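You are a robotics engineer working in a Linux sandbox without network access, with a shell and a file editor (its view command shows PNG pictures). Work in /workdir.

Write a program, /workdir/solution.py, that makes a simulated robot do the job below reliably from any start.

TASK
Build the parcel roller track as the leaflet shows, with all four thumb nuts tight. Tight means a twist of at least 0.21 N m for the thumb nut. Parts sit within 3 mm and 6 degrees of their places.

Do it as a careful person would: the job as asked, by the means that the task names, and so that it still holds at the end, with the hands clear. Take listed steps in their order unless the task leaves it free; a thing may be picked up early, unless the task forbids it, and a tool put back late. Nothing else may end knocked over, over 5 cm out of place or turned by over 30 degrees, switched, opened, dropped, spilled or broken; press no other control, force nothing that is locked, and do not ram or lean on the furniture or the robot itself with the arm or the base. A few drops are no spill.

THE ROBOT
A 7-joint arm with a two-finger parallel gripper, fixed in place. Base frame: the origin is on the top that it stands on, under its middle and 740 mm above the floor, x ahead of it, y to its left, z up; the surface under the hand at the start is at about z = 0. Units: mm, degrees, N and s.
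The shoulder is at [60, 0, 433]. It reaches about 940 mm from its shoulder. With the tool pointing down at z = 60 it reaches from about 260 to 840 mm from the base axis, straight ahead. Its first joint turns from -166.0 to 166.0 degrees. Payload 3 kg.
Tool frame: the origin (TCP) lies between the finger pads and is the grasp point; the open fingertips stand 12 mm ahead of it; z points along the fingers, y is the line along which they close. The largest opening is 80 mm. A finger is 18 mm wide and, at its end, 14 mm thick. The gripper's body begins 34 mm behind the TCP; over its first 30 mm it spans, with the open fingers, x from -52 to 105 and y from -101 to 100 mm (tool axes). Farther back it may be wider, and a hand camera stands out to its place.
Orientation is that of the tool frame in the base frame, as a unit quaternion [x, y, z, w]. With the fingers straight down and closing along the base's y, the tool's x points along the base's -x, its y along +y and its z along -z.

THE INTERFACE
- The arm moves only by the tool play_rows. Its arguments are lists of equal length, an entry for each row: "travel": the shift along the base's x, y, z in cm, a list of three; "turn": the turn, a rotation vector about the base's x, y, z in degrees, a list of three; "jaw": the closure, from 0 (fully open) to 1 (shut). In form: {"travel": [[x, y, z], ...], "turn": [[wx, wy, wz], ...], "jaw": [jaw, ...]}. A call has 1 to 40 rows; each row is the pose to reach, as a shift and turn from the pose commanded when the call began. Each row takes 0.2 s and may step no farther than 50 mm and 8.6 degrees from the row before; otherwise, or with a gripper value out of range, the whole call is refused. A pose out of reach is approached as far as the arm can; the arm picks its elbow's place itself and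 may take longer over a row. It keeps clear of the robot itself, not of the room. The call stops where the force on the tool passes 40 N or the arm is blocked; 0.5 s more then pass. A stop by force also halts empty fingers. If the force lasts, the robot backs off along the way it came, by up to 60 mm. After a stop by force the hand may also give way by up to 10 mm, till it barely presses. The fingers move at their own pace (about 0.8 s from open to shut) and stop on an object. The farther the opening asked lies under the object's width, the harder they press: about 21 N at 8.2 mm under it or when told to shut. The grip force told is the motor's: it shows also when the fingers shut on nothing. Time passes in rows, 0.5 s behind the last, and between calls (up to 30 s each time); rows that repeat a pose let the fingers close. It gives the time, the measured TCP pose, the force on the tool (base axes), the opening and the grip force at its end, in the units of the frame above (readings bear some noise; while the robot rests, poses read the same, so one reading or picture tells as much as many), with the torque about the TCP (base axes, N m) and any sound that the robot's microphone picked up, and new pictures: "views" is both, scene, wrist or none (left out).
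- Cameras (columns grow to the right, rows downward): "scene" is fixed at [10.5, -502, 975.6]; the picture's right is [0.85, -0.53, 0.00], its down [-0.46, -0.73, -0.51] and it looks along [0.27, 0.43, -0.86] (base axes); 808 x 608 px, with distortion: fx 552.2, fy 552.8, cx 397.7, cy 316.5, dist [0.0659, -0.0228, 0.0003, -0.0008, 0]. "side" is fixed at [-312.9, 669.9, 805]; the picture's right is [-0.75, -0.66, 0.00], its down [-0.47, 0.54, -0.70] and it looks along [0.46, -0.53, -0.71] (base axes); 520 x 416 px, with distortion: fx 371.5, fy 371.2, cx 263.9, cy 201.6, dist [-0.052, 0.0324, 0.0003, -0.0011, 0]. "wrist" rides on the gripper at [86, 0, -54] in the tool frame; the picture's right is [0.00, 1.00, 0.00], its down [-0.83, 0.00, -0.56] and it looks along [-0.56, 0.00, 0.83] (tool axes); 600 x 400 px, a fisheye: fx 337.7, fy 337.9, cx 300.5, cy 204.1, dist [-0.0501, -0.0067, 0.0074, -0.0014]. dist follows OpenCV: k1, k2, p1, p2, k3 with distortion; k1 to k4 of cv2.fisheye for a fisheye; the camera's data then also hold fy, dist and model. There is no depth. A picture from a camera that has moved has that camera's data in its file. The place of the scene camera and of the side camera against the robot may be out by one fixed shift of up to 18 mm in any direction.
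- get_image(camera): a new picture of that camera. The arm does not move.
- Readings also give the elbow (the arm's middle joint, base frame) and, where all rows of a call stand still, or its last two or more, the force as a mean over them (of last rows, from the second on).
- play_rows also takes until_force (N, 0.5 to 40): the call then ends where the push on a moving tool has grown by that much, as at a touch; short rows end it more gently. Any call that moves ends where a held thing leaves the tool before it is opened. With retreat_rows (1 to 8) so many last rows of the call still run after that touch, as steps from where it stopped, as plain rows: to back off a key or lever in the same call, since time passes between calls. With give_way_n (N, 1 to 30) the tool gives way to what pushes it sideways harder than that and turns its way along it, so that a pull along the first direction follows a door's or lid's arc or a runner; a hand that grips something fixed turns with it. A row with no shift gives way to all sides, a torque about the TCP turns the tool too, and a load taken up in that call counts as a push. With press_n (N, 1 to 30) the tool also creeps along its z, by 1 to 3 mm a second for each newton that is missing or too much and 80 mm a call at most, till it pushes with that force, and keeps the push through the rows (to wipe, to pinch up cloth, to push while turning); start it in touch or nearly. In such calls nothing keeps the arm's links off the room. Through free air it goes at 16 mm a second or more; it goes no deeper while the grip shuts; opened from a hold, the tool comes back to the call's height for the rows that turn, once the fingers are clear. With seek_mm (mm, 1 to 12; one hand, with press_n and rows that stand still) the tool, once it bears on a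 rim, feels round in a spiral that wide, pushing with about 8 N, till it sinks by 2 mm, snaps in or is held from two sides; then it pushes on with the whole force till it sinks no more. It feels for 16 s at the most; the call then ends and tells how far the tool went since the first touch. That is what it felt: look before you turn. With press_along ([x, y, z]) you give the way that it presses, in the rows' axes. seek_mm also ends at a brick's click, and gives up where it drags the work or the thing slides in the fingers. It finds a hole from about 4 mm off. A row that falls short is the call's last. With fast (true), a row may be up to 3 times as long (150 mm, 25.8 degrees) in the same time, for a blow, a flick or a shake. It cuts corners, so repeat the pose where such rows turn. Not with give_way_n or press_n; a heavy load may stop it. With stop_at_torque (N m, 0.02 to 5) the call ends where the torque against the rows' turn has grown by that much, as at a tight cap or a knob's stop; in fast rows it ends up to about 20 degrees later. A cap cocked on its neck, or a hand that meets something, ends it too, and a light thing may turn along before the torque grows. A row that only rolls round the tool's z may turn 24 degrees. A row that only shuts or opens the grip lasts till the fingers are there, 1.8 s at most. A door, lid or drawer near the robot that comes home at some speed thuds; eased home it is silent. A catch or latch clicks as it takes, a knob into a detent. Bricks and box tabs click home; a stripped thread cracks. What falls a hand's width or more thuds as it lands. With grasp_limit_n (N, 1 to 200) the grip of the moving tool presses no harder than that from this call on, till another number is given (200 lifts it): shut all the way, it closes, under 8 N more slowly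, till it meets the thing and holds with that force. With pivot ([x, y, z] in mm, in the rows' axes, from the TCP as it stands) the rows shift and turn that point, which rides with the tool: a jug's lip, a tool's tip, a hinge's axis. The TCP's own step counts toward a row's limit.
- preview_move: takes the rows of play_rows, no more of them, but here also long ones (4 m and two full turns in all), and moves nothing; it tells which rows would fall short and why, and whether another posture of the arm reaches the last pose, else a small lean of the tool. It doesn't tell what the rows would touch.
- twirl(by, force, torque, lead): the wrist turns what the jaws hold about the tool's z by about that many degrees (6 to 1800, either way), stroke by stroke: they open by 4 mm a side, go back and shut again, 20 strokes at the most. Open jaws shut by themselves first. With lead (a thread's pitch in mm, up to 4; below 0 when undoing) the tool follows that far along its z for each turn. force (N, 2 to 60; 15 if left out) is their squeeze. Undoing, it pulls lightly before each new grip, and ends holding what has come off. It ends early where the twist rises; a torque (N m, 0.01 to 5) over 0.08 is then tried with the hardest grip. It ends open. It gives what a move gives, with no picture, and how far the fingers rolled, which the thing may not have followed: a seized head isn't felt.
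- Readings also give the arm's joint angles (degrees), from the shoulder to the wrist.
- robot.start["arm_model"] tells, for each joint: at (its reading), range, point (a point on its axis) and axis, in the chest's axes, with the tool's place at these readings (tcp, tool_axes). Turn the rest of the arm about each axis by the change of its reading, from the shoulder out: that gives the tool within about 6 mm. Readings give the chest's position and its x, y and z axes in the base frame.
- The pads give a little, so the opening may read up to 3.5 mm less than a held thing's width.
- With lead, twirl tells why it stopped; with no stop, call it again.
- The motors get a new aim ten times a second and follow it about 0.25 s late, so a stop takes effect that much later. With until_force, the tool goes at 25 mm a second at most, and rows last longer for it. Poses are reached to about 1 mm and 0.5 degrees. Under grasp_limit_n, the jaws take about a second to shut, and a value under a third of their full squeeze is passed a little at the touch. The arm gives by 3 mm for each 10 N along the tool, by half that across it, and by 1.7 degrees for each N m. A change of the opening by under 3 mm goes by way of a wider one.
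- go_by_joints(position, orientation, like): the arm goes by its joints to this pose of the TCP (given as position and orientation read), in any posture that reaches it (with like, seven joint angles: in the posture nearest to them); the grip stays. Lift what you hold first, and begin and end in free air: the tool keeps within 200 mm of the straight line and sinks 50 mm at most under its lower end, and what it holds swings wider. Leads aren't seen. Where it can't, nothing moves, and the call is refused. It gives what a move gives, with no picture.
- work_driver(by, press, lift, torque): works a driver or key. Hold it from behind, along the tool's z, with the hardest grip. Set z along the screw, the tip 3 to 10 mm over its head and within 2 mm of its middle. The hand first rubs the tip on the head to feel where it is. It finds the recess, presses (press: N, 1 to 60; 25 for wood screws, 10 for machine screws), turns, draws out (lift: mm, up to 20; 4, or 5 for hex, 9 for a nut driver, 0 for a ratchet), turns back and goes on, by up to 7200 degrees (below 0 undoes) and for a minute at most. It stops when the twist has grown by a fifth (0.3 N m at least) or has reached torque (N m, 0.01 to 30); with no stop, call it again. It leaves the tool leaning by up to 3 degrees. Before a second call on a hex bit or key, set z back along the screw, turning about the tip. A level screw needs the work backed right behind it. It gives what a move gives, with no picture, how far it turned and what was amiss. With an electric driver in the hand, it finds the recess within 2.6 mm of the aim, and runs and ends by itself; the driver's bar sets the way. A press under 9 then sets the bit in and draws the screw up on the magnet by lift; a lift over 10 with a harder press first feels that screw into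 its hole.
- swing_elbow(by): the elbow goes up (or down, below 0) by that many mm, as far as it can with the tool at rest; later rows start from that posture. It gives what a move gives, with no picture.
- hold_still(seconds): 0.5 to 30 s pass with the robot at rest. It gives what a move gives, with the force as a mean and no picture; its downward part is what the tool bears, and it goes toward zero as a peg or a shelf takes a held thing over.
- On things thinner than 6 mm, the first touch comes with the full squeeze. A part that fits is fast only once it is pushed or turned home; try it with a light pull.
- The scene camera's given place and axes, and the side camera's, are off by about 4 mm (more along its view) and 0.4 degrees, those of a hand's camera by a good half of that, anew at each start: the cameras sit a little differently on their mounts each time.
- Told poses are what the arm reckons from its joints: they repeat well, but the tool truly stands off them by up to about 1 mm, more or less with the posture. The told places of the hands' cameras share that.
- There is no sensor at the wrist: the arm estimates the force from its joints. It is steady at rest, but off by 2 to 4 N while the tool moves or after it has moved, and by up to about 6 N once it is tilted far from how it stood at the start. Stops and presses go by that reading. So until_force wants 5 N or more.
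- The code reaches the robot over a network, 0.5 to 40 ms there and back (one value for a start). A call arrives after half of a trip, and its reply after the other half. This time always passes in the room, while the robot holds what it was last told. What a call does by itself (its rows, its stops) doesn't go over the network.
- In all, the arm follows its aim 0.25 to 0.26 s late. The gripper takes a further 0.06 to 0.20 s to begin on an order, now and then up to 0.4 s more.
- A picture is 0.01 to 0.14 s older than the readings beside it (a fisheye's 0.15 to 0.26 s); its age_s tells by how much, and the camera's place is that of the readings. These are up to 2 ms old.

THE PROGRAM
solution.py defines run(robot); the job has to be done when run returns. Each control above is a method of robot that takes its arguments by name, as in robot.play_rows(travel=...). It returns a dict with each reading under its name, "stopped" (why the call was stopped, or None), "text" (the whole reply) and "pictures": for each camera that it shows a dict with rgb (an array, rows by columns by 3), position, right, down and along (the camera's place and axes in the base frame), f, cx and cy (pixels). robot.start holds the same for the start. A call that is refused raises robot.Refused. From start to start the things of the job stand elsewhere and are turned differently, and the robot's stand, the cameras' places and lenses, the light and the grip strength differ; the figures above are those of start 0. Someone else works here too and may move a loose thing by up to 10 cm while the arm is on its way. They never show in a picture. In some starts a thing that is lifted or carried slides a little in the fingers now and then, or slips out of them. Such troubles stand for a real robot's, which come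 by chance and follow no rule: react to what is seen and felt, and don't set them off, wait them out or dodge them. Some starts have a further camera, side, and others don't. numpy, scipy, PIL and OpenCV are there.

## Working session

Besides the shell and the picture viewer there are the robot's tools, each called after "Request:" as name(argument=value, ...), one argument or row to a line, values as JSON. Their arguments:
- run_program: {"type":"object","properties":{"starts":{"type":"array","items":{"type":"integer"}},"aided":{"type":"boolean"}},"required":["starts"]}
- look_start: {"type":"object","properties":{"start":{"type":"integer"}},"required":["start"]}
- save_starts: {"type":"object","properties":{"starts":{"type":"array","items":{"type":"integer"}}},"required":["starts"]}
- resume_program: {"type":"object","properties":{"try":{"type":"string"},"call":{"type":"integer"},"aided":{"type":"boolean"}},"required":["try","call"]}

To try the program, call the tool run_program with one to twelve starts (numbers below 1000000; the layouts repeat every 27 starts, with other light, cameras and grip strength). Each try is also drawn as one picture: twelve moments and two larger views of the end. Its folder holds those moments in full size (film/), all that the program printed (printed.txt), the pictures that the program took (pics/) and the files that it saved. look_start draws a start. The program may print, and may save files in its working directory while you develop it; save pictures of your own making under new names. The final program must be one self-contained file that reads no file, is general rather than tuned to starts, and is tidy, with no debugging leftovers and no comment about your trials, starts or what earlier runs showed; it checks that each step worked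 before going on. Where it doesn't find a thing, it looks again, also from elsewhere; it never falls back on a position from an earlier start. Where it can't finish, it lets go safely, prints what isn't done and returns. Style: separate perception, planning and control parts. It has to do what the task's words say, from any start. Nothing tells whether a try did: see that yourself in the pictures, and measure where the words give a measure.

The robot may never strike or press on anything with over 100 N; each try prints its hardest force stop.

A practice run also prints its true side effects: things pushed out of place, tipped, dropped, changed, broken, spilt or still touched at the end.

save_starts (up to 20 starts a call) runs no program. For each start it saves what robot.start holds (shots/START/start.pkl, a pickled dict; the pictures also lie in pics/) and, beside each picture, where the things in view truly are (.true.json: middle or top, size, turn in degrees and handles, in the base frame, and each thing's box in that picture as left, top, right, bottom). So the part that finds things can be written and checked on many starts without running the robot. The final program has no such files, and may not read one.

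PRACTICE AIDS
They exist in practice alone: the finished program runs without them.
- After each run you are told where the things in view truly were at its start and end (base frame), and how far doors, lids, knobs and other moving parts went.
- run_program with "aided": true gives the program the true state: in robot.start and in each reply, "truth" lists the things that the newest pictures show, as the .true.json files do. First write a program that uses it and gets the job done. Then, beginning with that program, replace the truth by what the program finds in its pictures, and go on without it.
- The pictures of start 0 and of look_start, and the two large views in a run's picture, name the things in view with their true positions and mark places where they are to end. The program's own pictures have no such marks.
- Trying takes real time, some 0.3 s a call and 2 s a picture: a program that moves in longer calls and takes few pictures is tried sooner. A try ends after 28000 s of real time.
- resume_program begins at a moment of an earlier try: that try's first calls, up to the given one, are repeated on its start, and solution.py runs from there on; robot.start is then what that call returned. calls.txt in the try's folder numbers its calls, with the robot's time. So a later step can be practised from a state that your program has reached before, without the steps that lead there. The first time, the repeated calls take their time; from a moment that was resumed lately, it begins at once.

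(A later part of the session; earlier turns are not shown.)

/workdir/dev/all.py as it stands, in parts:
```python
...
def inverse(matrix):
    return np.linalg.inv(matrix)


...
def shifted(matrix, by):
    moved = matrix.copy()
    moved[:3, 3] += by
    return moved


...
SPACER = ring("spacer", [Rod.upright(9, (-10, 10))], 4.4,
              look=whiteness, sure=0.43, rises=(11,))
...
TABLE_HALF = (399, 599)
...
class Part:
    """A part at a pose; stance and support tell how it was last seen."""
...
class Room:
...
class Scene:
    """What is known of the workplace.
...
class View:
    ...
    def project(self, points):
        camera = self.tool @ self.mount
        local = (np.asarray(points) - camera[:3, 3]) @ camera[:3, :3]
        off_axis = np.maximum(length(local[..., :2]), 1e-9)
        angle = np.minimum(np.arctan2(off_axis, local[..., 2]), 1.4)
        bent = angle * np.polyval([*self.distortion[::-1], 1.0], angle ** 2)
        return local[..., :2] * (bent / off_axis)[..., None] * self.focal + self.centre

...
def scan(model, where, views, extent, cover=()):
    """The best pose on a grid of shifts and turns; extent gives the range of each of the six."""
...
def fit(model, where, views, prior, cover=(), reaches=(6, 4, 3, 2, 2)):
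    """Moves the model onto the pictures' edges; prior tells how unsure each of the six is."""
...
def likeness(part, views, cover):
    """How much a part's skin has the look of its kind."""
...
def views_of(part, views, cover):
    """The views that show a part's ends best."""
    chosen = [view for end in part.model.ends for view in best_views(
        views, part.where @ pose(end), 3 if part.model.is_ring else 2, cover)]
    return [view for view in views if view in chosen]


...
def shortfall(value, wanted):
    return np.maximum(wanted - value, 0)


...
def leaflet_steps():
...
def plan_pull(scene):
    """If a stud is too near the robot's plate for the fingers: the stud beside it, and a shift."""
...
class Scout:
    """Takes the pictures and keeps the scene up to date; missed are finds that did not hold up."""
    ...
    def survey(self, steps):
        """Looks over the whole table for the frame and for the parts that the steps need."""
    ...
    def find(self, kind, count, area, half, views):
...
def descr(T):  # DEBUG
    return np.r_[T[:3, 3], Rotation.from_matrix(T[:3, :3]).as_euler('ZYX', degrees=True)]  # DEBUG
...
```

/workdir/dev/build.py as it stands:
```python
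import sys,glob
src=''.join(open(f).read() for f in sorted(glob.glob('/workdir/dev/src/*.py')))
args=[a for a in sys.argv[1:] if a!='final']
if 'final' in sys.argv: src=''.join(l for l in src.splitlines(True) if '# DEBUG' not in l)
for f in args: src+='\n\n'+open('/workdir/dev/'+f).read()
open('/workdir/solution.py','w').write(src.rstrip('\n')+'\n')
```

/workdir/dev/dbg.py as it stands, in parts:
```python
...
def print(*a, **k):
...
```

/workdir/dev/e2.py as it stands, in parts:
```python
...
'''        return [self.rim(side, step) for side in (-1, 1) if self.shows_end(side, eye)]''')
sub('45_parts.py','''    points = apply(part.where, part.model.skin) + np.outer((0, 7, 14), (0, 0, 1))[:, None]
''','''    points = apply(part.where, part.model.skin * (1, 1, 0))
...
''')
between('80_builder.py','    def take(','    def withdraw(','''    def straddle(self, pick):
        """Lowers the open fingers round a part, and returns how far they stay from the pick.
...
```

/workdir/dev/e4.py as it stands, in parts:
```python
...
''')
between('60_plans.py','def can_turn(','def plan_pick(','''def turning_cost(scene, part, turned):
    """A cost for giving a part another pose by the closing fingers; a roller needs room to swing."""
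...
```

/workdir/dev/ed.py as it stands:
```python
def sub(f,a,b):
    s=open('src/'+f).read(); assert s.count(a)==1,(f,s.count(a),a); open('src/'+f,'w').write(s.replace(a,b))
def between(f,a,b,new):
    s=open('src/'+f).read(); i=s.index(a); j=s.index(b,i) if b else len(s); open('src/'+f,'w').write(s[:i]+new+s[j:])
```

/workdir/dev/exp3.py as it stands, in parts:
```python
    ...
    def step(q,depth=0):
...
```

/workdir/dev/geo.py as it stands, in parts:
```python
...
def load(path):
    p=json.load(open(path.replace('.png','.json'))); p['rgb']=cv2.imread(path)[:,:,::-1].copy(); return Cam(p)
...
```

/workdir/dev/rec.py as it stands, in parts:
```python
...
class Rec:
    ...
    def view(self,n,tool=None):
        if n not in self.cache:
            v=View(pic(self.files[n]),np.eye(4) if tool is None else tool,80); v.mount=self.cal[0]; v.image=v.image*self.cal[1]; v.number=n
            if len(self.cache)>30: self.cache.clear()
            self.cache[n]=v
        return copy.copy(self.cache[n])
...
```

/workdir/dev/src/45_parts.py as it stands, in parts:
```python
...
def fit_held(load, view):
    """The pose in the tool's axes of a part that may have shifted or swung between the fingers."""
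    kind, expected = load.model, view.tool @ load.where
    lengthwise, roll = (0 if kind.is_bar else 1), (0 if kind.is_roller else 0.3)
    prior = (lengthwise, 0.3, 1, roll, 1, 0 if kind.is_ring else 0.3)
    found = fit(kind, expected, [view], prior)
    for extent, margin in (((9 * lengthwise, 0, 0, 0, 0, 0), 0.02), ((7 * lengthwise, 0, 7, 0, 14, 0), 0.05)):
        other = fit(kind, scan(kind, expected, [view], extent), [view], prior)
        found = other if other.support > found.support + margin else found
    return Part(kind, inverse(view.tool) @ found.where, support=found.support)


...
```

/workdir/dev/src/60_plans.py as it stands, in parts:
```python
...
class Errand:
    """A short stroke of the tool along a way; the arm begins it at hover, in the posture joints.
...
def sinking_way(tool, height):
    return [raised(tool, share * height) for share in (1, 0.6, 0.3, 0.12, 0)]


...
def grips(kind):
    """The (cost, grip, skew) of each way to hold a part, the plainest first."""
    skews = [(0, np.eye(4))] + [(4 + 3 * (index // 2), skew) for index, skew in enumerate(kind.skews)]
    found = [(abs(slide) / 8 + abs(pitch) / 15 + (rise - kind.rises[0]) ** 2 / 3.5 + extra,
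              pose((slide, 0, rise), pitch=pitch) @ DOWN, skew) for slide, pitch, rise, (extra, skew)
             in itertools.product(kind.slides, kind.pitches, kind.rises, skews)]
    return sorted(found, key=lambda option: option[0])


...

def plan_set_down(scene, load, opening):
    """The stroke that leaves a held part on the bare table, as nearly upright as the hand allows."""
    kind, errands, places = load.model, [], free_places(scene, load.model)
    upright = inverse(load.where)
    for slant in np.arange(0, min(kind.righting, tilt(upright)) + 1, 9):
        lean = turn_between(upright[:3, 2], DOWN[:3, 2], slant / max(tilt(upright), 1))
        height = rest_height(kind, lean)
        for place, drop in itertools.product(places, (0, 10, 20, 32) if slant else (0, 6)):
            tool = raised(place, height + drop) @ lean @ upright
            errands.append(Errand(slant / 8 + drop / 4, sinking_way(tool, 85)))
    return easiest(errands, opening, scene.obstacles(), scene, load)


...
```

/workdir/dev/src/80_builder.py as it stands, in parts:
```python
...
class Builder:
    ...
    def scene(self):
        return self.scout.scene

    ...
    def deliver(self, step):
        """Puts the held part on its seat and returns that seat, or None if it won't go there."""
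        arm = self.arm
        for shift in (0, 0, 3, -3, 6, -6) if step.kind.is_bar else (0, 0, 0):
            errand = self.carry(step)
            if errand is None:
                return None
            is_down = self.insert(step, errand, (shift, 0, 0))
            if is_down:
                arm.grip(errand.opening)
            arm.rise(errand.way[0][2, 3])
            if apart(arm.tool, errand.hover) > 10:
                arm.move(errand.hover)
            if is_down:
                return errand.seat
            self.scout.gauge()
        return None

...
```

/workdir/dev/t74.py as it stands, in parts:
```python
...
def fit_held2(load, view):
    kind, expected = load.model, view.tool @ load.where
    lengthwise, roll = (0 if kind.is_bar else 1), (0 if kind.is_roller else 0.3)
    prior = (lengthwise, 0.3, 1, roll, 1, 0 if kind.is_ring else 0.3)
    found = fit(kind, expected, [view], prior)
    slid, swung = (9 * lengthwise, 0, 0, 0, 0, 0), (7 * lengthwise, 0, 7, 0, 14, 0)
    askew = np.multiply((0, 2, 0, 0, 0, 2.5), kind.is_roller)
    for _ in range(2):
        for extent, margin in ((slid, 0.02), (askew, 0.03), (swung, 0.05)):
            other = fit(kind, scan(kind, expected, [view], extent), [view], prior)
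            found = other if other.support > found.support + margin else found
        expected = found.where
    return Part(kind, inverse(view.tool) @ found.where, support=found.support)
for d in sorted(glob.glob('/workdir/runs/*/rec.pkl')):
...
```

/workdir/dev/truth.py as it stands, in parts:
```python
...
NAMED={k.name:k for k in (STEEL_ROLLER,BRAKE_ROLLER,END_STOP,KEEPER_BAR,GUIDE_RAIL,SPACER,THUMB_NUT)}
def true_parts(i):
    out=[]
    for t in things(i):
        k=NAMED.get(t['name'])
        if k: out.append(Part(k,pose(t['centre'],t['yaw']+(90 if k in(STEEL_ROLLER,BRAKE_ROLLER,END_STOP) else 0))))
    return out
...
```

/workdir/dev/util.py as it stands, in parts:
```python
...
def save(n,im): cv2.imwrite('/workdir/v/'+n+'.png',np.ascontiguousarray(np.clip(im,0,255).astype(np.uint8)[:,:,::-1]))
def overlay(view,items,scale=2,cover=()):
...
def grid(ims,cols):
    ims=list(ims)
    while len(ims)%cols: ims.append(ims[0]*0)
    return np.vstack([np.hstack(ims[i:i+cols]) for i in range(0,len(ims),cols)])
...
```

```bash
cd /workdir/dev; python3 - <<'E'
from ed import *
between('45_parts.py','''    for extent, margin in (((9 * lengthwise''','''    return Part(kind, inverse(view.tool)''','''    slid, swung = (9 * lengthwise, 0, 0, 0, 0, 0), (7 * lengthwise, 0, 7, 0, 14, 0)
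    askew = np.multiply((0, 2, 0, 0, 0, 2.5), kind.is_roller)
    for _ in range(2):
        for extent, margin in ((slid, 0.02), (askew, 0.03), (swung, 0.05)):
            other = fit(kind, scan(kind, expected, [view], extent), [view], prior)
            found = other if other.support > found.support + margin else found
        expected = found.where
''')
sub('60_plans.py','''    """The (cost, grip, skew) of each way to hold a part, the plainest first."""
''','''    """The (cost, grip, skew) of each way to hold a part, the plainest first.

    A roller that is held by its far half shows the camera neither of its ends, which costs more.
    """
''')
sub('60_plans.py','''    found = [(abs(slide) / 8 + abs(pitch) / 15 + (rise - kind.rises[0]) ** 2 / 3.5 + extra,
''','''    found = [(abs(slide) / (4 if kind.is_roller and slide > 0 else 8) + abs(pitch) / 15
              + (rise - kind.rises[0]) ** 2 / 3.5 + extra,
''')
sub('60_plans.py','''def plan_set_down(scene''','''def run_out(room, place):
    """How far a roller could roll from a place before it reached an edge of the table."""
    local = inverse(room.table) @ place
    return float(((TABLE_HALF - np.abs(local[:2, 3])) / (np.abs(local[:2, 1]) + 1e-3)).min())


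def plan_set_down(scene''')
sub('60_plans.py','''            errands.append(Errand(slant / 8 + drop / 4, sinking_way(tool, 85)))''','''            risk = kind.is_roller * shortfall(run_out(scene.room, place), 300) / 50
            errands.append(Errand(slant / 8 + drop / 4 + risk, sinking_way(tool, 85)))''')
sub('80_builder.py','''        arm = self.arm
        for shift in (0, 0, 3, -3, 6, -6) if step.kind.is_bar else (0, 0, 0):
''','''        arm, kind = self.arm, step.kind
        for shift in (0, 0, 3, -3, 6, -6) if kind.is_bar else (0, 0, 4, -4) if kind.is_roller else (0, 0, 0):
''')
E
grep -n "def fit_held" -A18 src/45_parts.py; cat ed.py; cat t31.py; cat truth.py; cat o1.txt
```

```text
145:def fit_held(load, view):
146-    """The pose in the tool's axes of a part that may have shifted or swung between the fingers."""
147-    kind, expected = load.model, view.tool @ load.where
148-    lengthwise, roll = (0 if kind.is_bar else 1), (0 if kind.is_roller else 0.3)
149-    prior = (lengthwise, 0.3, 1, roll, 1, 0 if kind.is_ring else 0.3)
150-    found = fit(kind, expected, [view], prior)
151-    slid, swung = (9 * lengthwise, 0, 0, 0, 0, 0), (7 * lengthwise, 0, 7, 0, 14, 0)
152-    askew = np.multiply((0, 2, 0, 0, 0, 2.5), kind.is_roller)
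153-    for _ in range(2):
154-        for extent, margin in ((slid, 0.02), (askew, 0.03), (swung, 0.05)):
155-            other = fit(kind, scan(kind, expected, [view], extent), [view], prior)
156-            found = other if other.support > found.support + margin else found
157-        expected = found.where
158-    return Part(kind, inverse(view.tool) @ found.where, support=found.support)
159-
160-
161-def fit_seated(kind, seat, views, cover):
162-    """A part that should be at its seat, but may have stuck above it."""
163-    height = 14 if kind.is_ring else 5
def sub(f,a,b):
    s=open('src/'+f).read(); assert s.count(a)==1,(f,s.count(a),a); open('src/'+f,'w').write(s.replace(a,b))
def between(f,a,b,new):
    s=open('src/'+f).read(); i=s.index(a); j=s.index(b,i) if b else len(s); open('src/'+f,'w').write(s[:i]+new+s[j:])
from truth import *
import sys
R=pickle.load(open('rooms2.pkl','rb'))
def scene_of(n):
    _,vs=survey(n); room=Room(*R[n][:2]); sc=Scene(room,R[n][2],find_racks(room,vs)); tp=true_parts(n%27)
    for nm,w,si,s in pickle.load(open(f'inv{n}.pkl','rb')):
        k=NAMED[nm]; p=Part(k,w,k.stances[si],s)
        q=min([q for q in tp if q.model is k],key=lambda q:apart(q.where,w),default=None)
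        if q is not None and apart(q.where,w)<15: p.where[:3,3]=q.where[:3,3]
        elif k.is_ring and si==0: p.where[2,3]=k.half[2]+(8 if w[2,3]>k.half[2]+4.5 else 0)
        sc.loose.append(p)
    return sc
def gripof(e):
    a=e.tool@e.held; sk=np.degrees(np.arccos(np.clip(abs(a[:3,0]@e.part.where[:3,0]),0,1))) if e.part.model.is_roller else 0 if e.part.model.is_ring else np.degrees(np.arccos(np.clip(abs(a[:3,1]@e.part.where[:3,1]),0,1)))
    g=inverse(e.held); return f's{g[0,3]:.0f}r{g[2,3]:.0f}p{tilt(g):.0f}t{tilt(e.tool):.0f}k{sk:.0f}'
if __name__=='__main__':
  for n in map(int,sys.argv[1:]):
    n+=54; sc=scene_of(n); t=time.time(); out=[]; H=hand_spheres(40); todo=leaflet_steps()
    while todo:
        stage=[s for s in todo if s.kind is todo[0].kind or s.kind.is_roller]; e=Errand()
        for p in sc.loose:
            st=next((s for s in stage if s.kind is p.model),None)
            if st and p.model.is_roller and FRAME_BLOCK.moved(sc.frame).distance(p.where[:3,3])<65:
                e=plan_transfer(sc,[p],st)
                if e.part: break
        if not e.part:
            st=todo[0]; e=plan_transfer(sc,[p for p in sc.loose if p.model is st.kind],st)
        p=e.part; todo.remove(st)
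        if p is None:
            p=[p for p in sc.loose if p.model is st.kind][0]; e=plan_rescue(sc,p); d=plan_set_down(sc,Part(p.model,e.held),e.width+4) if e.cost<np.inf else Errand()
            out.append(f'[{st.kind.name} {p.where[:3,3].round()} rescue {e.cost:.0f} down {d.cost:.0f} plain {plan_place(sc,st,inverse(pose((0,0,st.kind.rises[0]))@DOWN)).cost:.0f}]')
        else: out.append(f'{e.cost:.0f}'+(gripof(e) if e.cost>17 or not gripof(e).endswith('k0') else ''))
        if e.cost<np.inf and min(plan_look(sc,apply(p.where,x),150,H,other_eye=apply(e.hover,CAMERA_MOUNT[:3,3]))[0] for x in p.model.ends*p.model.is_bar)==np.inf: out.append('NOLOOK')
        sc.loose.remove(p); sc.built.append(Part(st.kind,st.seat))
        if st.kind is THUMB_NUT:
            e=plan_spin(sc,sc.frame@st.seat); out[-1]+=f'/{e.stroke}({e.cost:.0f})'
    print(n%27,' '.join(out),f'{time.time()-t:.0f}s',flush=True)
from util import *
def things(i):
    out={}
    for f in sorted(glob.glob(f'/workdir/shots/{i}/pics/*.true.json')):
        for t in json.load(open(f))['things']: out[(t['name'],tuple(t['centre']))]=t
    return list(out.values())
def frame_of(i):
    t=[t for t in things(i) if t['name']=='track frame'][0]; return pose((*t['centre'][:2],0),t['yaw'])
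RUNS={int(d.split('start')[-1]):d for d in sorted(glob.glob('/workdir/runs/01[12]_start*')+glob.glob('/workdir/runs/005_*'))}
def ringv(n):
    vs=[view(f) for f in sorted(glob.glob(RUNS[n]+"/pics/*_wrist.png"))[1:]]; c=Calibration(vs); return [c.correct(v) for v in vs]
NAMED={k.name:k for k in (STEEL_ROLLER,BRAKE_ROLLER,END_STOP,KEEPER_BAR,GUIDE_RAIL,SPACER,THUMB_NUT)}
def true_parts(i):
    out=[]
    for t in things(i):
        k=NAMED.get(t['name'])
        if k: out.append(Part(k,pose(t['centre'],t['yaw']+(90 if k in(STEEL_ROLLER,BRAKE_ROLLER,END_STOP) else 0))))
    return out
def furnish(T,L): return [s.grown(4) for s in placed(FURNITURE,T)+[LEAFLET_BOARD.moved(L)]]
SURV={int(d.split('start')[-1]):d for d in sorted(glob.glob('/workdir/runs/03[123]_start*'))}
def survey(n):
    d=pickle.load(open(SURV[n]+'/survey.pkl','rb')); vs=[]
    for x in d['views']:
        v=View.__new__(View); v.__dict__.update(x); v.image=np.float32(v.image)*d['gain']; v.cover=placed(finger_solids(80),v.tool); v.fields={}; vs.append(v)
    if n==76:
        for v in vs: v.image=v.image/d['gain']; v.mount=CAMERA_MOUNT
        c=Calibration(vs[:5]); vs=[c.correct(v) for v in vs]
    return Room(d['table'],d['leaflet']),vs
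54 63,59 | 65,64 | 42,42 | 49,47,45,44,40*5 | 39 | 70,68,66,66 | 62,53,51,46 23
55 70,68 | 65,63 | 43,42 | 57,54,54,52,48*6 | 51 | 74,72,70,68 | 68,62,59,57 24
56 54,53 | 54,50 | 50*5,48 | 50,48,47,45,44 | 45*5 | 65,61,61,58 | 63,51,49,46 23
57 61,57 | 61,58 | 56,49 | 56,52,51,51,46 | 40 | 73,72,71,70 | 66,59,59,55 23
58 63,59 | 68,64 | 50,42 | 52,52,52,51,50 | 49 | 68,67,67,66 | 65,55,55,51 22
59 66,59 | 76,73 | 53,52 | 57,56,55,52,52 | 42 | 75,73,72,67 | 62,60,54,54 22
60 61,58*7 | 60*9,58*9 | 51*4,42 | 55,51,51,51,51 | 48 | 71,70,70,69 | 59,59,58,56 22
61 62,59 | 63,59 | 45,44 | 56,54,53,53,48 | 48 | 71,70,66,66 | 65,60,55,54 22
62 64,57 | 64,64 | 43,42 | 58,56,55,50,48 | 42 | 71,69,66,61 | 60,57,56,53 21
63 63,63 | 63,59 | 51,50 | 53,50,48,47,47*6 | 45 | 70,69,68,66 | 59,56,56,54 21
```

```bash
cd /workdir/dev; python3 build.py dbg.py; python3 - <<'E'
s=open('t31.py').read()
s=s.replace("todo=leaflet_steps()\n","todo=leaflet_steps()\n    if plan_pull(sc): sc.frame=shifted(sc.frame,plan_pull(sc)[1]); print('pulled')\n")
open('t31.py','w').write(s)
E
OMP_NUM_THREADS=1 python3 t31.py 5 14 8 24 2
```

```text
pulled
5 1 2 3 11 10 10 10 5 7 6 1 1 9 6 2 3 1/120(2) 1/120(2) 6/120(6) 8/120(4) 24s
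14 1 2 3 42s-43r11p12t21k28 9 10 9 5 5 6 1 2 6 6 5 3 1/120(2) 1/120(2) 4/120(5) 1/120(2) 27s
8 1 1 5 5 10 8 46s0r11p24t27k49 4 8 10 2 3 7 4 5 2 1/120(2) 1/120(2) 5/120(6) 13/120(3) 29s
24 1 1 4 33s22r11p0t12k0 10 10 8 15s0r19p12t22k18 5 17s-0r6p0t12k10 2 3 6 3 1 2 1/120(2) 4/120(2) 9/120(5) 10/120(2) 38s
2 7 27s-22r8p0t13k0 14 25s-0r4p24t25k40 9 12 13 6 10 9 2 2 10 4 6 2 1/120(2) 1/120(2) 8/60(9) 4/120(5) 41s
```

```bash
cd /workdir/dev; cat build.py; for f in src/*.py; do echo $f $(grep -v "# DEBUG" $f | awk 'length>100' | wc -l) $(grep -v "# DEBUG" $f | awk 'length>110' | wc -l); done; cat src/00_head.py src/70_arm.py src/55_paths.py
```

```text
import sys,glob
src=''.join(open(f).read() for f in sorted(glob.glob('/workdir/dev/src/*.py')))
args=[a for a in sys.argv[1:] if a!='final']
if 'final' in sys.argv: src=''.join(l for l in src.splitlines(True) if '# DEBUG' not in l)
for f in args: src+='\n\n'+open('/workdir/dev/'+f).read()
open('/workdir/solution.py','w').write(src.rstrip('\n')+'\n')
src/00_head.py 0 0
src/10_geometry.py 0 0
src/20_models.py 5 0
src/25_scene.py 2 0
src/30_views.py 2 0
src/35_charts.py 6 0
src/40_room.py 4 0
src/45_parts.py 5 3
src/50_kinematics.py 0 0
src/55_paths.py 7 2
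src/58_lookouts.py 1 0
src/60_plans.py 22 6
src/70_arm.py 3 1
src/75_scout.py 10 4
src/80_builder.py 3 0
"""Builds the parcel roller track: rollers, end stop, keeper bars, spacers, guide rails, nuts.

The file has five parts: geometry, the parts' models, perception, planning and control.
Lengths are in mm, angles in degrees, and poses are 4 x 4 matrices in the robot's base frame.
"""
import copy
import heapq
import itertools
from dataclasses import dataclass, field, replace

import cv2
import numpy as np
from scipy import ndimage, spatial
from scipy.spatial.transform import Rotation


class Trouble(Exception):
    """A step did not work out; the message says why."""


# ======================================================================================
# Control: the arm
# ======================================================================================

class Loss(Trouble):
    """A part is no longer in the fingers, and has to be looked for."""

    def __init__(self, part, how):
        super().__init__(f"the {part.model.name} {how}")
        self.part = part


class Arm:
    """Moves the robot and keeps its latest readings; load is the held part in the tool's axes."""

    def __init__(self, robot):
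        self.robot, self.calibration, self.load, self.held_at = robot, None, None, 0.0
        self.note(robot.start)
        self.jaw = 1 - self.opening / 80

    def note(self, reply):
        self.tool = pose(reply["position"])
        self.tool[:3, :3] = Rotation.from_quat(reply["orientation"]).as_matrix()
        self.joints, self.opening = np.array(reply["joint angles"], float), reply["finger_gap"]
        self.last = reply  # DEBUG
        if reply.get("stopped") and "torque grew" not in reply["stopped"]:  # DEBUG
            print("   stop:", reply["stopped"][:110], self.tool[:3, 3].round(1))  # DEBUG
        if self.load and self.opening < max(self.held_at - 8, 1.5):
            lost, self.load = self.carried_part(), None
            raise Loss(lost, "slipped out of the fingers")
        return reply

    def carried_part(self):
        return Part(self.load.model, self.tool @ self.load.where, self.load.model.stances[0])

    def carried_solids(self):
        return self.carried_part().solids if self.load else []

    def rows(self, shifts, turns=None, **options):
        turns = np.zeros(np.shape(shifts)) if turns is None else turns
        return self.note(self.robot.play_rows(
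            travel=(np.asarray(shifts) / 10).tolist(), turn=np.asarray(turns).tolist(),
            jaw=[self.jaw] * len(shifts), **options))

    def move(self, goal, step=25.0, **guards):
        """Moves the tool straight to a pose, and tells whether nothing stopped it."""
        shift, turn = goal[:3, 3] - self.tool[:3, 3], rotation_vector(goal @ inverse(self.tool))
        count = int(np.clip(np.ceil(max(length(shift) / step, length(turn) / 8)), 1, 38))
        shares = np.minimum(np.arange(1, count + 2) / count, 1)[:, None]
        return not self.rows(shares * shift, shares * turn, **guards)["stopped"]

    def error(self, goal):
        return float(length(goal[:3, 3] - self.tool[:3, 3]))

    def settle(self, goal, within):
        """Works off the small error that a move leaves."""
        for _ in range(2):
            if self.error(goal) > within or length(rotation_vector(goal @ inverse(self.tool))) > within / 2:
                self.move(goal)

    def lift(self, goal):
        """Moves the tool up to a pose; a load that holds it back is let go."""
        if not self.move(goal, 14):
            part = self.load and self.carried_part()
            self.grip(self.opening + 6)
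            self.move(backed_off(self.tool, 20), 5)
            raise Loss(part, "does not come free") if part else Trouble("the hand is caught")

    def rise(self, height):
        """Lifts the tool straight up to a height."""
        if self.tool[2, 3] < height - 1:
            self.lift(raised(self.tool, height - self.tool[2, 3]))

    def wiggle(self, depth, radius):
        """Sinks in small circles, so that a held part finds its way past an edge."""
        rows = np.arange(1, 19)
        radii = radius * np.minimum(np.minimum(rows, 18 - rows) / 2, 1)
        shifts = np.c_[radii * np.cos(rows * np.pi / 3), radii * np.sin(rows * np.pi / 3), -depth * rows / 18]
        self.rows(np.vstack([shifts, shifts[-1]]), until_force=18)

    def roll(self, by, push=0.0, **guards):
        """Rolls the tool about its z after a small push along it; tells if nothing stopped it."""
        axis = self.tool[:3, 2]
        angles = np.r_[np.linspace(0, by, 2 + int(abs(by) / 23)), by]
        return not self.rows(np.tile(push * axis, (len(angles), 1)), np.outer(angles, axis), **guards)["stopped"]

    def grip(self, opening):
        self.load = None
        self.jaw = float(np.clip(1 - opening / 80, 0, 1))
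        self.rows(np.zeros((1, 3)))

    def look(self):
        reply = self.rows(np.zeros((1, 3)), views="wrist")
        view = View(reply["pictures"]["wrist"], self.tool, self.opening)
        return self.calibration.correct(view) if self.calibration else view

    def swing(self, joints):
        tool = link_frames(joints)[-1][0]
        if self.note(self.robot.go_by_joints(
                position=tool[:3, 3].tolist(), like=joints.tolist(),
                orientation=Rotation.from_matrix(tool[:3, :3]).as_quat().tolist()))["stopped"]:
            self.rows(np.zeros((2, 3)))
            raise Trouble("the arm was stopped on its way")

    def travel(self, goal, solids):
        """Brings the arm to a posture along a free route, and tells whether there was one."""
        hand, barred = hand_spheres(self.opening, self.load), []
        strides = np.array([45, 35, 45, 35, 40, 35, 70]) * (1 if self.load else 1.6)
        while len(barred) < 5:
            route = plan_route(self.joints, goal, hand, solids, barred)
            try:
                for start, end in route:
                    count = 1 + int(np.abs((end - start) / strides).max())
                    for joints in np.linspace(start, end, count + 1)[1:]:
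                        self.swing(joints)
                return bool(route)
            except self.robot.Refused:
                print("   refused", self.joints.round(), joints.round())  # DEBUG
                barred.append((self.joints, end))
        return False


OWN_BERTH = 28.0  # go_by_joints wants about this much room between the hand and the robot
FINGER_SPHERES = np.vstack([
    np.vstack([(x * 7.5, 1.5, 10.5, 1.5), (x * 7.5, 12.5, 10.5, 1.5), (x * 6, 7, 7, 3),
               sphere_row((x * 6, 11.3, 0), (x * 6, 23.6, -30), 3, 7)]) for x in (-1, 0, 1)])


def outline_spheres(kind, where):
    """Centres and radii of a row of spheres that covers a part."""
    girth = max(kind.half[1:])
    reach = max(kind.half[0] - girth, 0)
    row = sphere_row(*apply(where, [(-reach, 0, 0), (reach, 0, 0)]), girth, 1 + int(reach / 12))
    return row[:, :3], row[:, 3]


def hand_spheres(opening, load=None):
    """Spheres on the hand, its fingers and a load (a part in the tool's axes)."""
    finger = FINGER_SPHERES + (0, opening / 2, 0, 0)
    spheres = [HAND_SPHERES, finger, finger * (1, -1, 1, 1)]
    if load is not None:
        spheres.append(np.column_stack(outline_spheres(load.model, load.where)))
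    return np.vstack(spheres)


def arm_gap(frames, solids):
    """How far the links from the upper arm to the wrist stay from the solids."""
    return gap(solids, *arm_spheres(frames, HAND_SPHERES[:0]))


def shortfall(value, wanted):
    return np.maximum(wanted - value, 0)


def strain(joints):
    """A cost for postures near joint limits, stretched out, or with elbow or wrist swung aside."""
    return (np.abs(joints[:, 2]) / 30 + np.abs(joints[:, 4]) / 60 + shortfall(joints[:, 1], -20) / 20
            + shortfall(limit_room(joints), 15) / 3 + shortfall(joints[:, 3], 60) / 10)


def crowding(ways, opening, solids, racks):
    """For each of some series of tool poses, a cost for the hand's nearness to things.

    The fingers may go between the pegs of the racks, but the hand's body stays above them.
    """
    ways, hand = np.asarray(ways), hand_spheres(opening)
    centres = carried(ways.reshape(-1, 4, 4), hand).reshape(*ways.shape[:2], -1, 3)
    heights = np.where(np.arange(len(hand)) < len(HAND_SPHERES), Racks.PEGS, Racks.PLATE)
    distances = [racks.distance(centres, heights)] + [
        solid.distance(centres) for solid in solids if solid.distance(ways[:, -1, :3, 3]).min() < 190]
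    gaps = (np.array(distances) - hand[:, 3]).min(axis=(2, 3)).T
    return np.where((gaps > -4).all(axis=1),
                    length(shortfall(gaps, 6)) / 2 + 5 * length(shortfall(gaps, 0)), np.inf)


def easy_postures(tool, hand, solids, berth=OWN_BERTH):
    """The postures that reach a tool pose with room to spare, and a cost for each."""
    joints = postures(tool)[::2]
    frames = link_frames(joints)
    own, room = own_gap(frames, hand), arm_gap(frames, solids)
    costs = strain(joints) + shortfall(own, 25) / 5 + shortfall(room, 40) / 8
    usable = (own > berth) & (room > 12)
    return joints[usable], costs[usable]


def best_stance(tool, hand, solids, onward=None):
    """The cost and the posture of the easiest way to a tool pose, and on to some easy postures."""
    joints, costs = easy_postures(tool, hand, solids)
    if len(joints) and onward is not None:
        jumps = np.abs(joints[:, None] - onward[0]).max(axis=-1)
        costs = (costs + onward[1][jumps.argmin(axis=1)]
                 + np.where(jumps.min(axis=1) < 36, jumps.min(axis=1) / 15, np.inf)) / 2
    return (costs.min(), joints[costs.argmin()]) if np.isfinite(costs).any() else (np.inf, None)


def clearances(joints, hand, solids):
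    frames = link_frames(joints)
    return gap(solids, *arm_spheres(frames, hand)), own_gap(frames, hand)


def leg_is_free(start, end, hand, solids, berth):
    """Whether a straight move of the joints keeps clear of the solids and of the robot itself."""
    count = 3 + int(np.abs(end - start)[:4].max() / 2 + np.abs(end - start)[4:].max() / 6)
    return all(gaps.min() > min(wanted, gaps[0], gaps[-1]) - 2 for wanted, gaps in zip(
        (berth, OWN_BERTH), clearances(np.linspace(start, end, count), hand, solids)))


def nearest_postures(tools, joints):
    """For each of the tool poses that can be reached, the posture most like a given one."""
    options = [postures(tool, 6) for tool in tools]
    return [found[length(found - joints).argmin()] for found in options if len(found)]


def way_out(joints, hand, solids):
    """Postures that lead step by step from a tight place into the open."""
    chain, shifts = [joints], 45 * unit(np.array(list(itertools.product((-1, 0, 1), (-1, 0, 1), (0, 1)))))
    for _ in range(6):
        tool = link_frames(chain[-1])[-1][0]
        options = np.array(chain[-1:] + nearest_postures([shifted(tool, shift) for shift in shifts], chain[-1]))
        frames = link_frames(options)
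        gaps = [gap([solid], *arm_spheres(frames, hand)) for solid in solids] + [own_gap(frames, hand)]
        chain.append(options[(np.exp(-np.array(gaps) / 30).sum(axis=0) + length(options - chain[-1]) / 600).argmin()])
    return chain[1:]


HIGH_BENDS = ((-20, 0, 157, 0, 44), (-3, 0, 139, 0, 44), (-13, 0, 138, 0, 55))


def detours(start, goal):
    """Postures that may serve as way points: over both ends, and high up between them."""
    found, bearings = [], []
    for joints in (start, goal):
        tool = link_frames(joints)[-1][0]
        outward = (tool[:3, 3] - SHOULDER) * (1, 1, 0)
        bearings.append(heading(outward))
        inward = unit(outward) * np.clip(400 - length(outward), -130, 130)
        found += nearest_postures([shifted(tool, shift) for shift in (
            (0, 0, 90), inward * 0.5 + (0, 0, 30), inward + (0, 0, 110))], joints)
    for bearing, share in itertools.product((*bearings, np.mean(bearings)), (0, 0.5, 1)):
        roll = np.clip(start[6] + share * (goal[6] - start[6]), *(JOINT_RANGE[6] + (10, -10)))
        found += [np.array([bearing, *bends, roll]) for bends in HIGH_BENDS]
    for near, far in ((start, goal), (goal, start)):
        for share in (0.33, 0.66):
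            found.append(np.array([near[0], -5, near[2] / 2, 150, near[4] * share, 15,
                                   np.clip(near[6] * share + far[6] * (1 - share), -195, 105)]))
    return found


def shortest_route(nodes, hand, solids, barred, berth):
    """The shortest free chain of postures from the first node to the second, as (from, to) legs."""
    room, own = clearances(np.array(nodes), hand, solids)
    usable = {1, *np.flatnonzero((room > berth) & (own > OWN_BERTH))}
    weights = np.array([1.5, 1.5, 1, 1, 0.5, 0.5, 0.3])
    queue, reached = [(0.0, 0.0, (0,))], set()
    while queue:
        _, spent, chain = heapq.heappop(queue)
        last, leg = chain[-1], [nodes[index] for index in chain[-2:]]
        if last in reached or (last and (any(np.allclose(other, leg, atol=8) for other in barred)
                                         or not leg_is_free(*leg, hand, solids, berth))):
            continue
        if last == 1:
            return [(nodes[first], nodes[second]) for first, second in zip(chain, chain[1:])]
        reached.add(last)
        for index in usable - reached:
            cost = spent + 15 + length((nodes[index] - nodes[last]) * weights)
            heapq.heappush(queue, (cost + length((nodes[1] - nodes[index]) * weights), cost,
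                                   chain + (index,)))
    return []


def plan_route(start, goal, hand, solids, barred=()):
    """The legs of a free route that has none of the barred ones; there may be none."""
    route = shortest_route([start, goal] + detours(start, goal), hand, solids, barred, 28)
    if route:
        return route
    out, back = way_out(start, hand, solids), way_out(goal, hand, solids)
    nodes = [start, goal] + out + back + detours(out[-1], back[-1])
    return shortest_route(nodes, hand, solids, barred, 28) or shortest_route(nodes, hand, solids, barred, 14)
```

```bash
cd /workdir/dev; cat src/35_charts.py src/40_room.py; for f in src/2*.py src/30*.py; do awk -v f=$(basename $f) 'length>100 && !/# DEBUG/ {print f":"NR": "$0}' $f; done; cat o1.txt | tail -n +11
```

```text
# ======================================================================================
# Perception: charts of the table, and matching outlines on them
# ======================================================================================

class Chart:
    """A grid of cells on a level plane; its columns run along the origin's x, its rows along y."""

    def __init__(self, origin, half, cell):
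        self.origin, self.cell = origin, cell
        x, y = np.meshgrid(*[np.arange(-size, size + 0.01, cell) for size in half])
        self.points = apply(origin, np.stack([x, y, np.zeros_like(x)], axis=-1))

    def look_up(self, layer, points):
        """A layer's values under some points."""
        cells = apply(inverse(self.origin), points - self.points[0, 0] + self.origin[:3, 3]) / self.cell
        return ndimage.map_coordinates(layer, [cells[..., 1], cells[..., 0]], order=1, mode="nearest")

    def mosaic(self, views, measure, cover=()):
        """The mean of measure(colours) over the views, the near and steep ones counting most.

        It also tells which cells any view shows.
        """
        size = self.points.shape[1::-1]
        total, weights = 0.0, np.zeros(size[::-1], np.float32)
        for view in views:
            coarse = self.points[1::3, 1::3]
            weight = view.shows(coarse, cover) * view.sharpness(coarse) ** 8
            weight = cv2.resize(weight.astype(np.float32), size, interpolation=cv2.INTER_NEAREST)
            weight = cv2.erode(weight, np.ones((3, 3), np.uint8))
            if weight.any():
                values = measure(view.colours(view.project(self.points)))
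                total = total + np.atleast_3d(values) * weight[..., None]
                weights += weight
        return total / np.maximum(weights, 1e-20)[..., None], weights > 0

    def matches(self, layers, template, reach, yaws, count=1, spacing=0.0, combine=sum):
        """The best (score, pose) pairs of a template(x, y, yaw), whose kernels take the layers in turn."""
        cells = int(reach / self.cell) + 1
        x, y = np.meshgrid(*[np.arange(-cells, cells + 1) * self.cell] * 2)
        best, best_yaw = np.full(layers.shape[:2], -np.inf), np.zeros(layers.shape[:2])
        planes = cv2.split(np.float32(layers))
        for yaw in yaws:
            cos, sin = np.cos(np.radians(yaw)), np.sin(np.radians(yaw))
            kernels = template(cos * x + sin * y, cos * y - sin * x, yaw)
            score = combine([cv2.filter2D(plane, -1, np.float32(kernel), borderType=cv2.BORDER_REPLICATE)
                             for plane, kernel in zip(itertools.cycle(planes), kernels)])
            best_yaw[score > best] = yaw
            best = np.maximum(best, score)
        peaks = np.argwhere(best == ndimage.maximum_filter(best, 1 + 2 * int(1 + spacing / self.cell)))
        peaks = sorted(map(tuple, peaks), key=lambda peak: -best[peak])[:count]
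        return [(float(best[peak]), pose(self.points[peak], heading(self.origin[:3, 0]) + best_yaw[peak]))
                for peak in peaks]


def mean_over(region):
    return region / max(region.sum(), 1e-9)


def oblong(x, y, half_length, half_width):
    return (np.abs(x) <= half_length) & (np.abs(y) <= half_width)


def outline_template(half_length, half_width, blur):
    """A rectangle's four sides, to be matched on an edge field."""
    def template(x, y, yaw):
        ends = np.exp(-((np.abs(x) - half_length) / blur) ** 2) * (np.abs(y) < half_width)
        sides = np.exp(-((np.abs(y) - half_width) / blur) ** 2) * (np.abs(x) < half_length)
        kernel = (ends - sides) / (ends + sides).sum()
        return kernel * np.cos(np.radians(2 * yaw)), kernel * np.sin(np.radians(2 * yaw))
    return template


# ======================================================================================
# Perception: the room and the frame
# ======================================================================================

FRAME_SUPPORT = 0.2


def find_room(views):
    """The table by its outline, and the leaflet that stands at its far side."""
    chart = Chart(pose((300, 0, 0)), (760, 1000), 8)
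    edges, _ = chart.mosaic(views, edge_field, OWN_BASE)
    (_, table), = chart.matches(edges, outline_template(*TABLE_HALF, 7), 730, np.arange(-90, 90, 1.5))
    if (table[:3, 3] - SHOULDER) @ table[:3, 0] < 0:
        table = table @ pose(yaw=180)
    table = scan(TABLE, table, views, (12, 12, 0, 0, 0, 1.2), OWN_BASE)
    table = fit(TABLE, table, views, (8, 8, 0, 0, 0, 1), OWN_BASE)
    stands = table.where @ twist([(x, y, 3, 0, 0, yaw) for x, y, yaw in itertools.product(
        range(110, 270, 7), range(-300, 300, 9), range(-8, 9, 2))])
    points, directions = (column[::5] for column in LEAFLET.edges(SHOULDER))
    merit = sum(alignment(view, points, directions, stands, 2.5) for view in views)
    leaflet = scan(LEAFLET, stands[merit.argmax()], views, (6, 6, 0, 0, 2, 1.5))
    leaflet = fit(LEAFLET, leaflet, views, (5, 5, 2, 0, 2, 1))
    if min(table.support, leaflet.support) < 0.15:
        raise Trouble("the table and the leaflet were not made out")
    return Room(table.where, leaflet.where)


def frame_template(x, y, yaw):
    """The frame from above, to be matched on a blue and a red layer."""
    rails = oblong(x, np.abs(y) - 78, 185, 11)
    blue_bars, red_bar = oblong(np.abs(x + 82.5) - 82.5, y, 13, 62), oblong(x - 165, y, 13, 62)
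    around = oblong(x, y, 205, 110) & ~rails & ~blue_bars
    return (mean_over(rails | blue_bars) - mean_over(around), 0.4 * mean_over(red_bar))


def find_frame(room, views, built=()):
    """The frame's pose, anywhere on the table; built are the parts on it, in its axes."""
    chart = Chart(raised(room.table, 22), TABLE_HALF, 5)
    layers, _ = chart.mosaic(views, lambda colours: np.dstack([blue(colours), red(colours)]),
                             room.cover)
    places = [shifted(where, (0, 0, -where[2, 3])) for _, where in chart.matches(
        layers, frame_template, 235, range(0, 360, 3), 4 if built else 1)]
    found = max((measure_frame(where, best_views(views, where, 4, room.cover), 12 if built else 6,
                               room.cover, built) for where in places), key=lambda found: found.support)
    if found.support < 0.7 * FRAME_SUPPORT:
        raise Trouble("the frame was not found")
    return found.where


def measure_frame(where, views, doubt, cover, built=()):
    """The frame's fit on the table, near a pose that is known to within about doubt."""
    def hiding(frame):
        return cover + placed(solids_of(built), frame)

    where = scan(FRAME, where, views, (doubt, doubt, 0, 0, 0, doubt / 3), hiding(where))
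    return fit(FRAME, where, views, (2, 2, 0, 0, 0, 0.7), hiding(where), (4, 3, 2, 2))


def find_racks(room, views):
    """The racks, by their warm colour; the gaps that the parts on them leave are filled in."""
    chart = Chart(raised(room.table, Racks.PLATE), np.subtract(TABLE_HALF, 15), 3)
    warmth, seen = chart.mosaic(views, woodiness, room.cover)
    wood = np.uint8(seen & (warmth[..., 0] > np.median(warmth[seen]) + 0.15))
    wood = cv2.morphologyEx(wood, cv2.MORPH_OPEN, np.ones((3, 3)))
    wood = cv2.morphologyEx(wood, cv2.MORPH_CLOSE, np.ones((15, 23)))
    return Racks(chart, ndimage.binary_fill_holes(wood))


def best_views(views, where, count, cover=()):
    """The views that show a place best."""
    points = apply(where, [(-8, 0, 0), (8, 0, 0), (0, -8, 0), (0, 8, 0), (0, 0, 8)]) + (0, 0, 3)
    merits = np.array([(view.shows(points, cover) * view.sharpness(points)).mean() for view in views])
    return [views[index] for index in np.argsort(-merits)[:count] if merits[index] > 0.35 * merits.max()]


20_models.py:42:     return ramp(excess_of(colours, (-1, 0, 1)), -0.24, 0.02) * (1 - blue(colours)) * (1 - green(colours))
20_models.py:163:                 stances=stances, rises=(4, 6.5), slides=(0, 22, -22, 45, -45, 65, -65), pitches=(0, 12, -12),
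20_models.py:176:                 half=(radius, radius, top), stances=stances, pitches=(0, 15, -15, 28, 38, 47, -38, -47),
20_models.py:219:         solids.append(Box.spanning((-10, 10), sorted((inner - side * 0.5, inner + side * 15)), (-9, 12)))
20_models.py:220:         solids.append(Box.spanning((-12, 12), sorted((inner + side * 2, inner + side * 30)), (-45, -7)))
25_scene.py:36:         return float(length(apply(self.where, self.model.ends) - apply(where, self.model.ends)).max())
25_scene.py:104:         tall = [part.solids[0] for part in self.loose if part.where[2, 3] + part.model.half[2] > floor + 20]
30_views.py:12:     across, down = (cv2.Sobel(levels, cv2.CV_32F, *order, scale=1 / 8) for order in ((1, 0), (0, 1)))
30_views.py:13:     vectors = np.stack([(across ** 2 - down ** 2).sum(axis=-1), 2 * (across * down).sum(axis=-1)], -1)
64 63,59 | 59,57 | 51,43 | 56,51,49,48,47 | 44 | 68,64,64,61 | 63,61,59,54 20
65 55,53 | 61,59 | 49,46 | 49,46,43,43,39*9 | 36 | 63,62,61,57 | 60,59,48,46 21
66 69,66 | 65,65 | 53,53 | 56,53,51,49,46*4 | 47 | 72,71,70,69 | 61,57,54,50 21
67 72,64 | 69,68 | 58,54 | 62,61,60,60,53 | 47 | 75,75,72,71 | 61,61,60,56 22
68 64,52 | 66,63 | 46,44 | 44,42,42,40*8,40*5 | 38 | 62,60,57,56 | 58S3,54S3,46,43 49
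69 69,63 | 66,65 | 48*6,44 | 56,55,55,53,52 | 51 | 72,71,69,67 | 62,58,58,58 23
70 63,60 | 67,64 | 51,45 | 55,54,54,52,52 | 43 | 68,68,64,64 | 60,55,54,53 23
71 52,52 | 64,59 | 43,43 | 45,44*5,44,43*4,42 | 37 | 63,62,60,58 | 54,51,48,46 24
```

```bash
cd /workdir/dev; cat > t75.py <<'E'
from rec import *
import sys
R=pickle.load(open('rooms2.pkl','rb'))
n=68; _,vs=survey(n); sc=Scene(Room(*R[n][:2]),R[n][2],None); S=Scout(None); S.scene=sc
for nm,w,si,s in pickle.load(open(f'inv{n}.pkl','rb')):
    k=NAMED[nm]
    if k is SPACER: print('old',w[:3,3].round(),si,round(s,2))
    else: sc.loose.append(Part(k,w,k.stances[si],s))
print([p.where[:3,3] for p in true_parts(n%27) if p.model is SPACER])
ps=S.find(SPACER,4,sc.room.table,TABLE_HALF,vs); ims=[]
for p in ps:
    print(descr(p.where).round(),SPACER.stances.index(p.stance),round(p.support,2),likeness(p,views_of(p,vs,[]),[]))
    for v in (views_of(p,vs,sc.room.cover)*3)[:3]:
        c=v.project(p.where[:3,3]).astype(int)+40; im=np.pad(overlay(v,[(SPACER,p.where)],3),((120,120),(120,120),(0,0)))
        ims.append(im[3*(c[1]-40):3*(c[1]+40),3*(c[0]-40):3*(c[0]+40)])
save('a',grid(ims,6))
E
OMP_NUM_THREADS=1 python3 t75.py
```

```text
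old [ 386. -167.   18.] 3 0.58
old [ 332. -155.   18.] 0 0.54
old [ 194. -157.   11.] 1 0.46
old [ 274. -254.   12.] 0 0.43
[array([ 334., -156.,   18.]), array([ 194., -157.,   10.]), array([ 274., -255.,   10.])]
[ 386. -167.   18.    0.    1.    1.] 3 0.58 0.8573268555306099
[ 332. -156.   18.    0.    2.   -1.] 3 0.54 0.7869226223713642
[ 194. -157.   11.    0.   -0.   -0.] 0 0.46 0.48028859598883267
[ 274. -254.   12.    0.    0.    0.] 0 0.43 0.464850309732798
```

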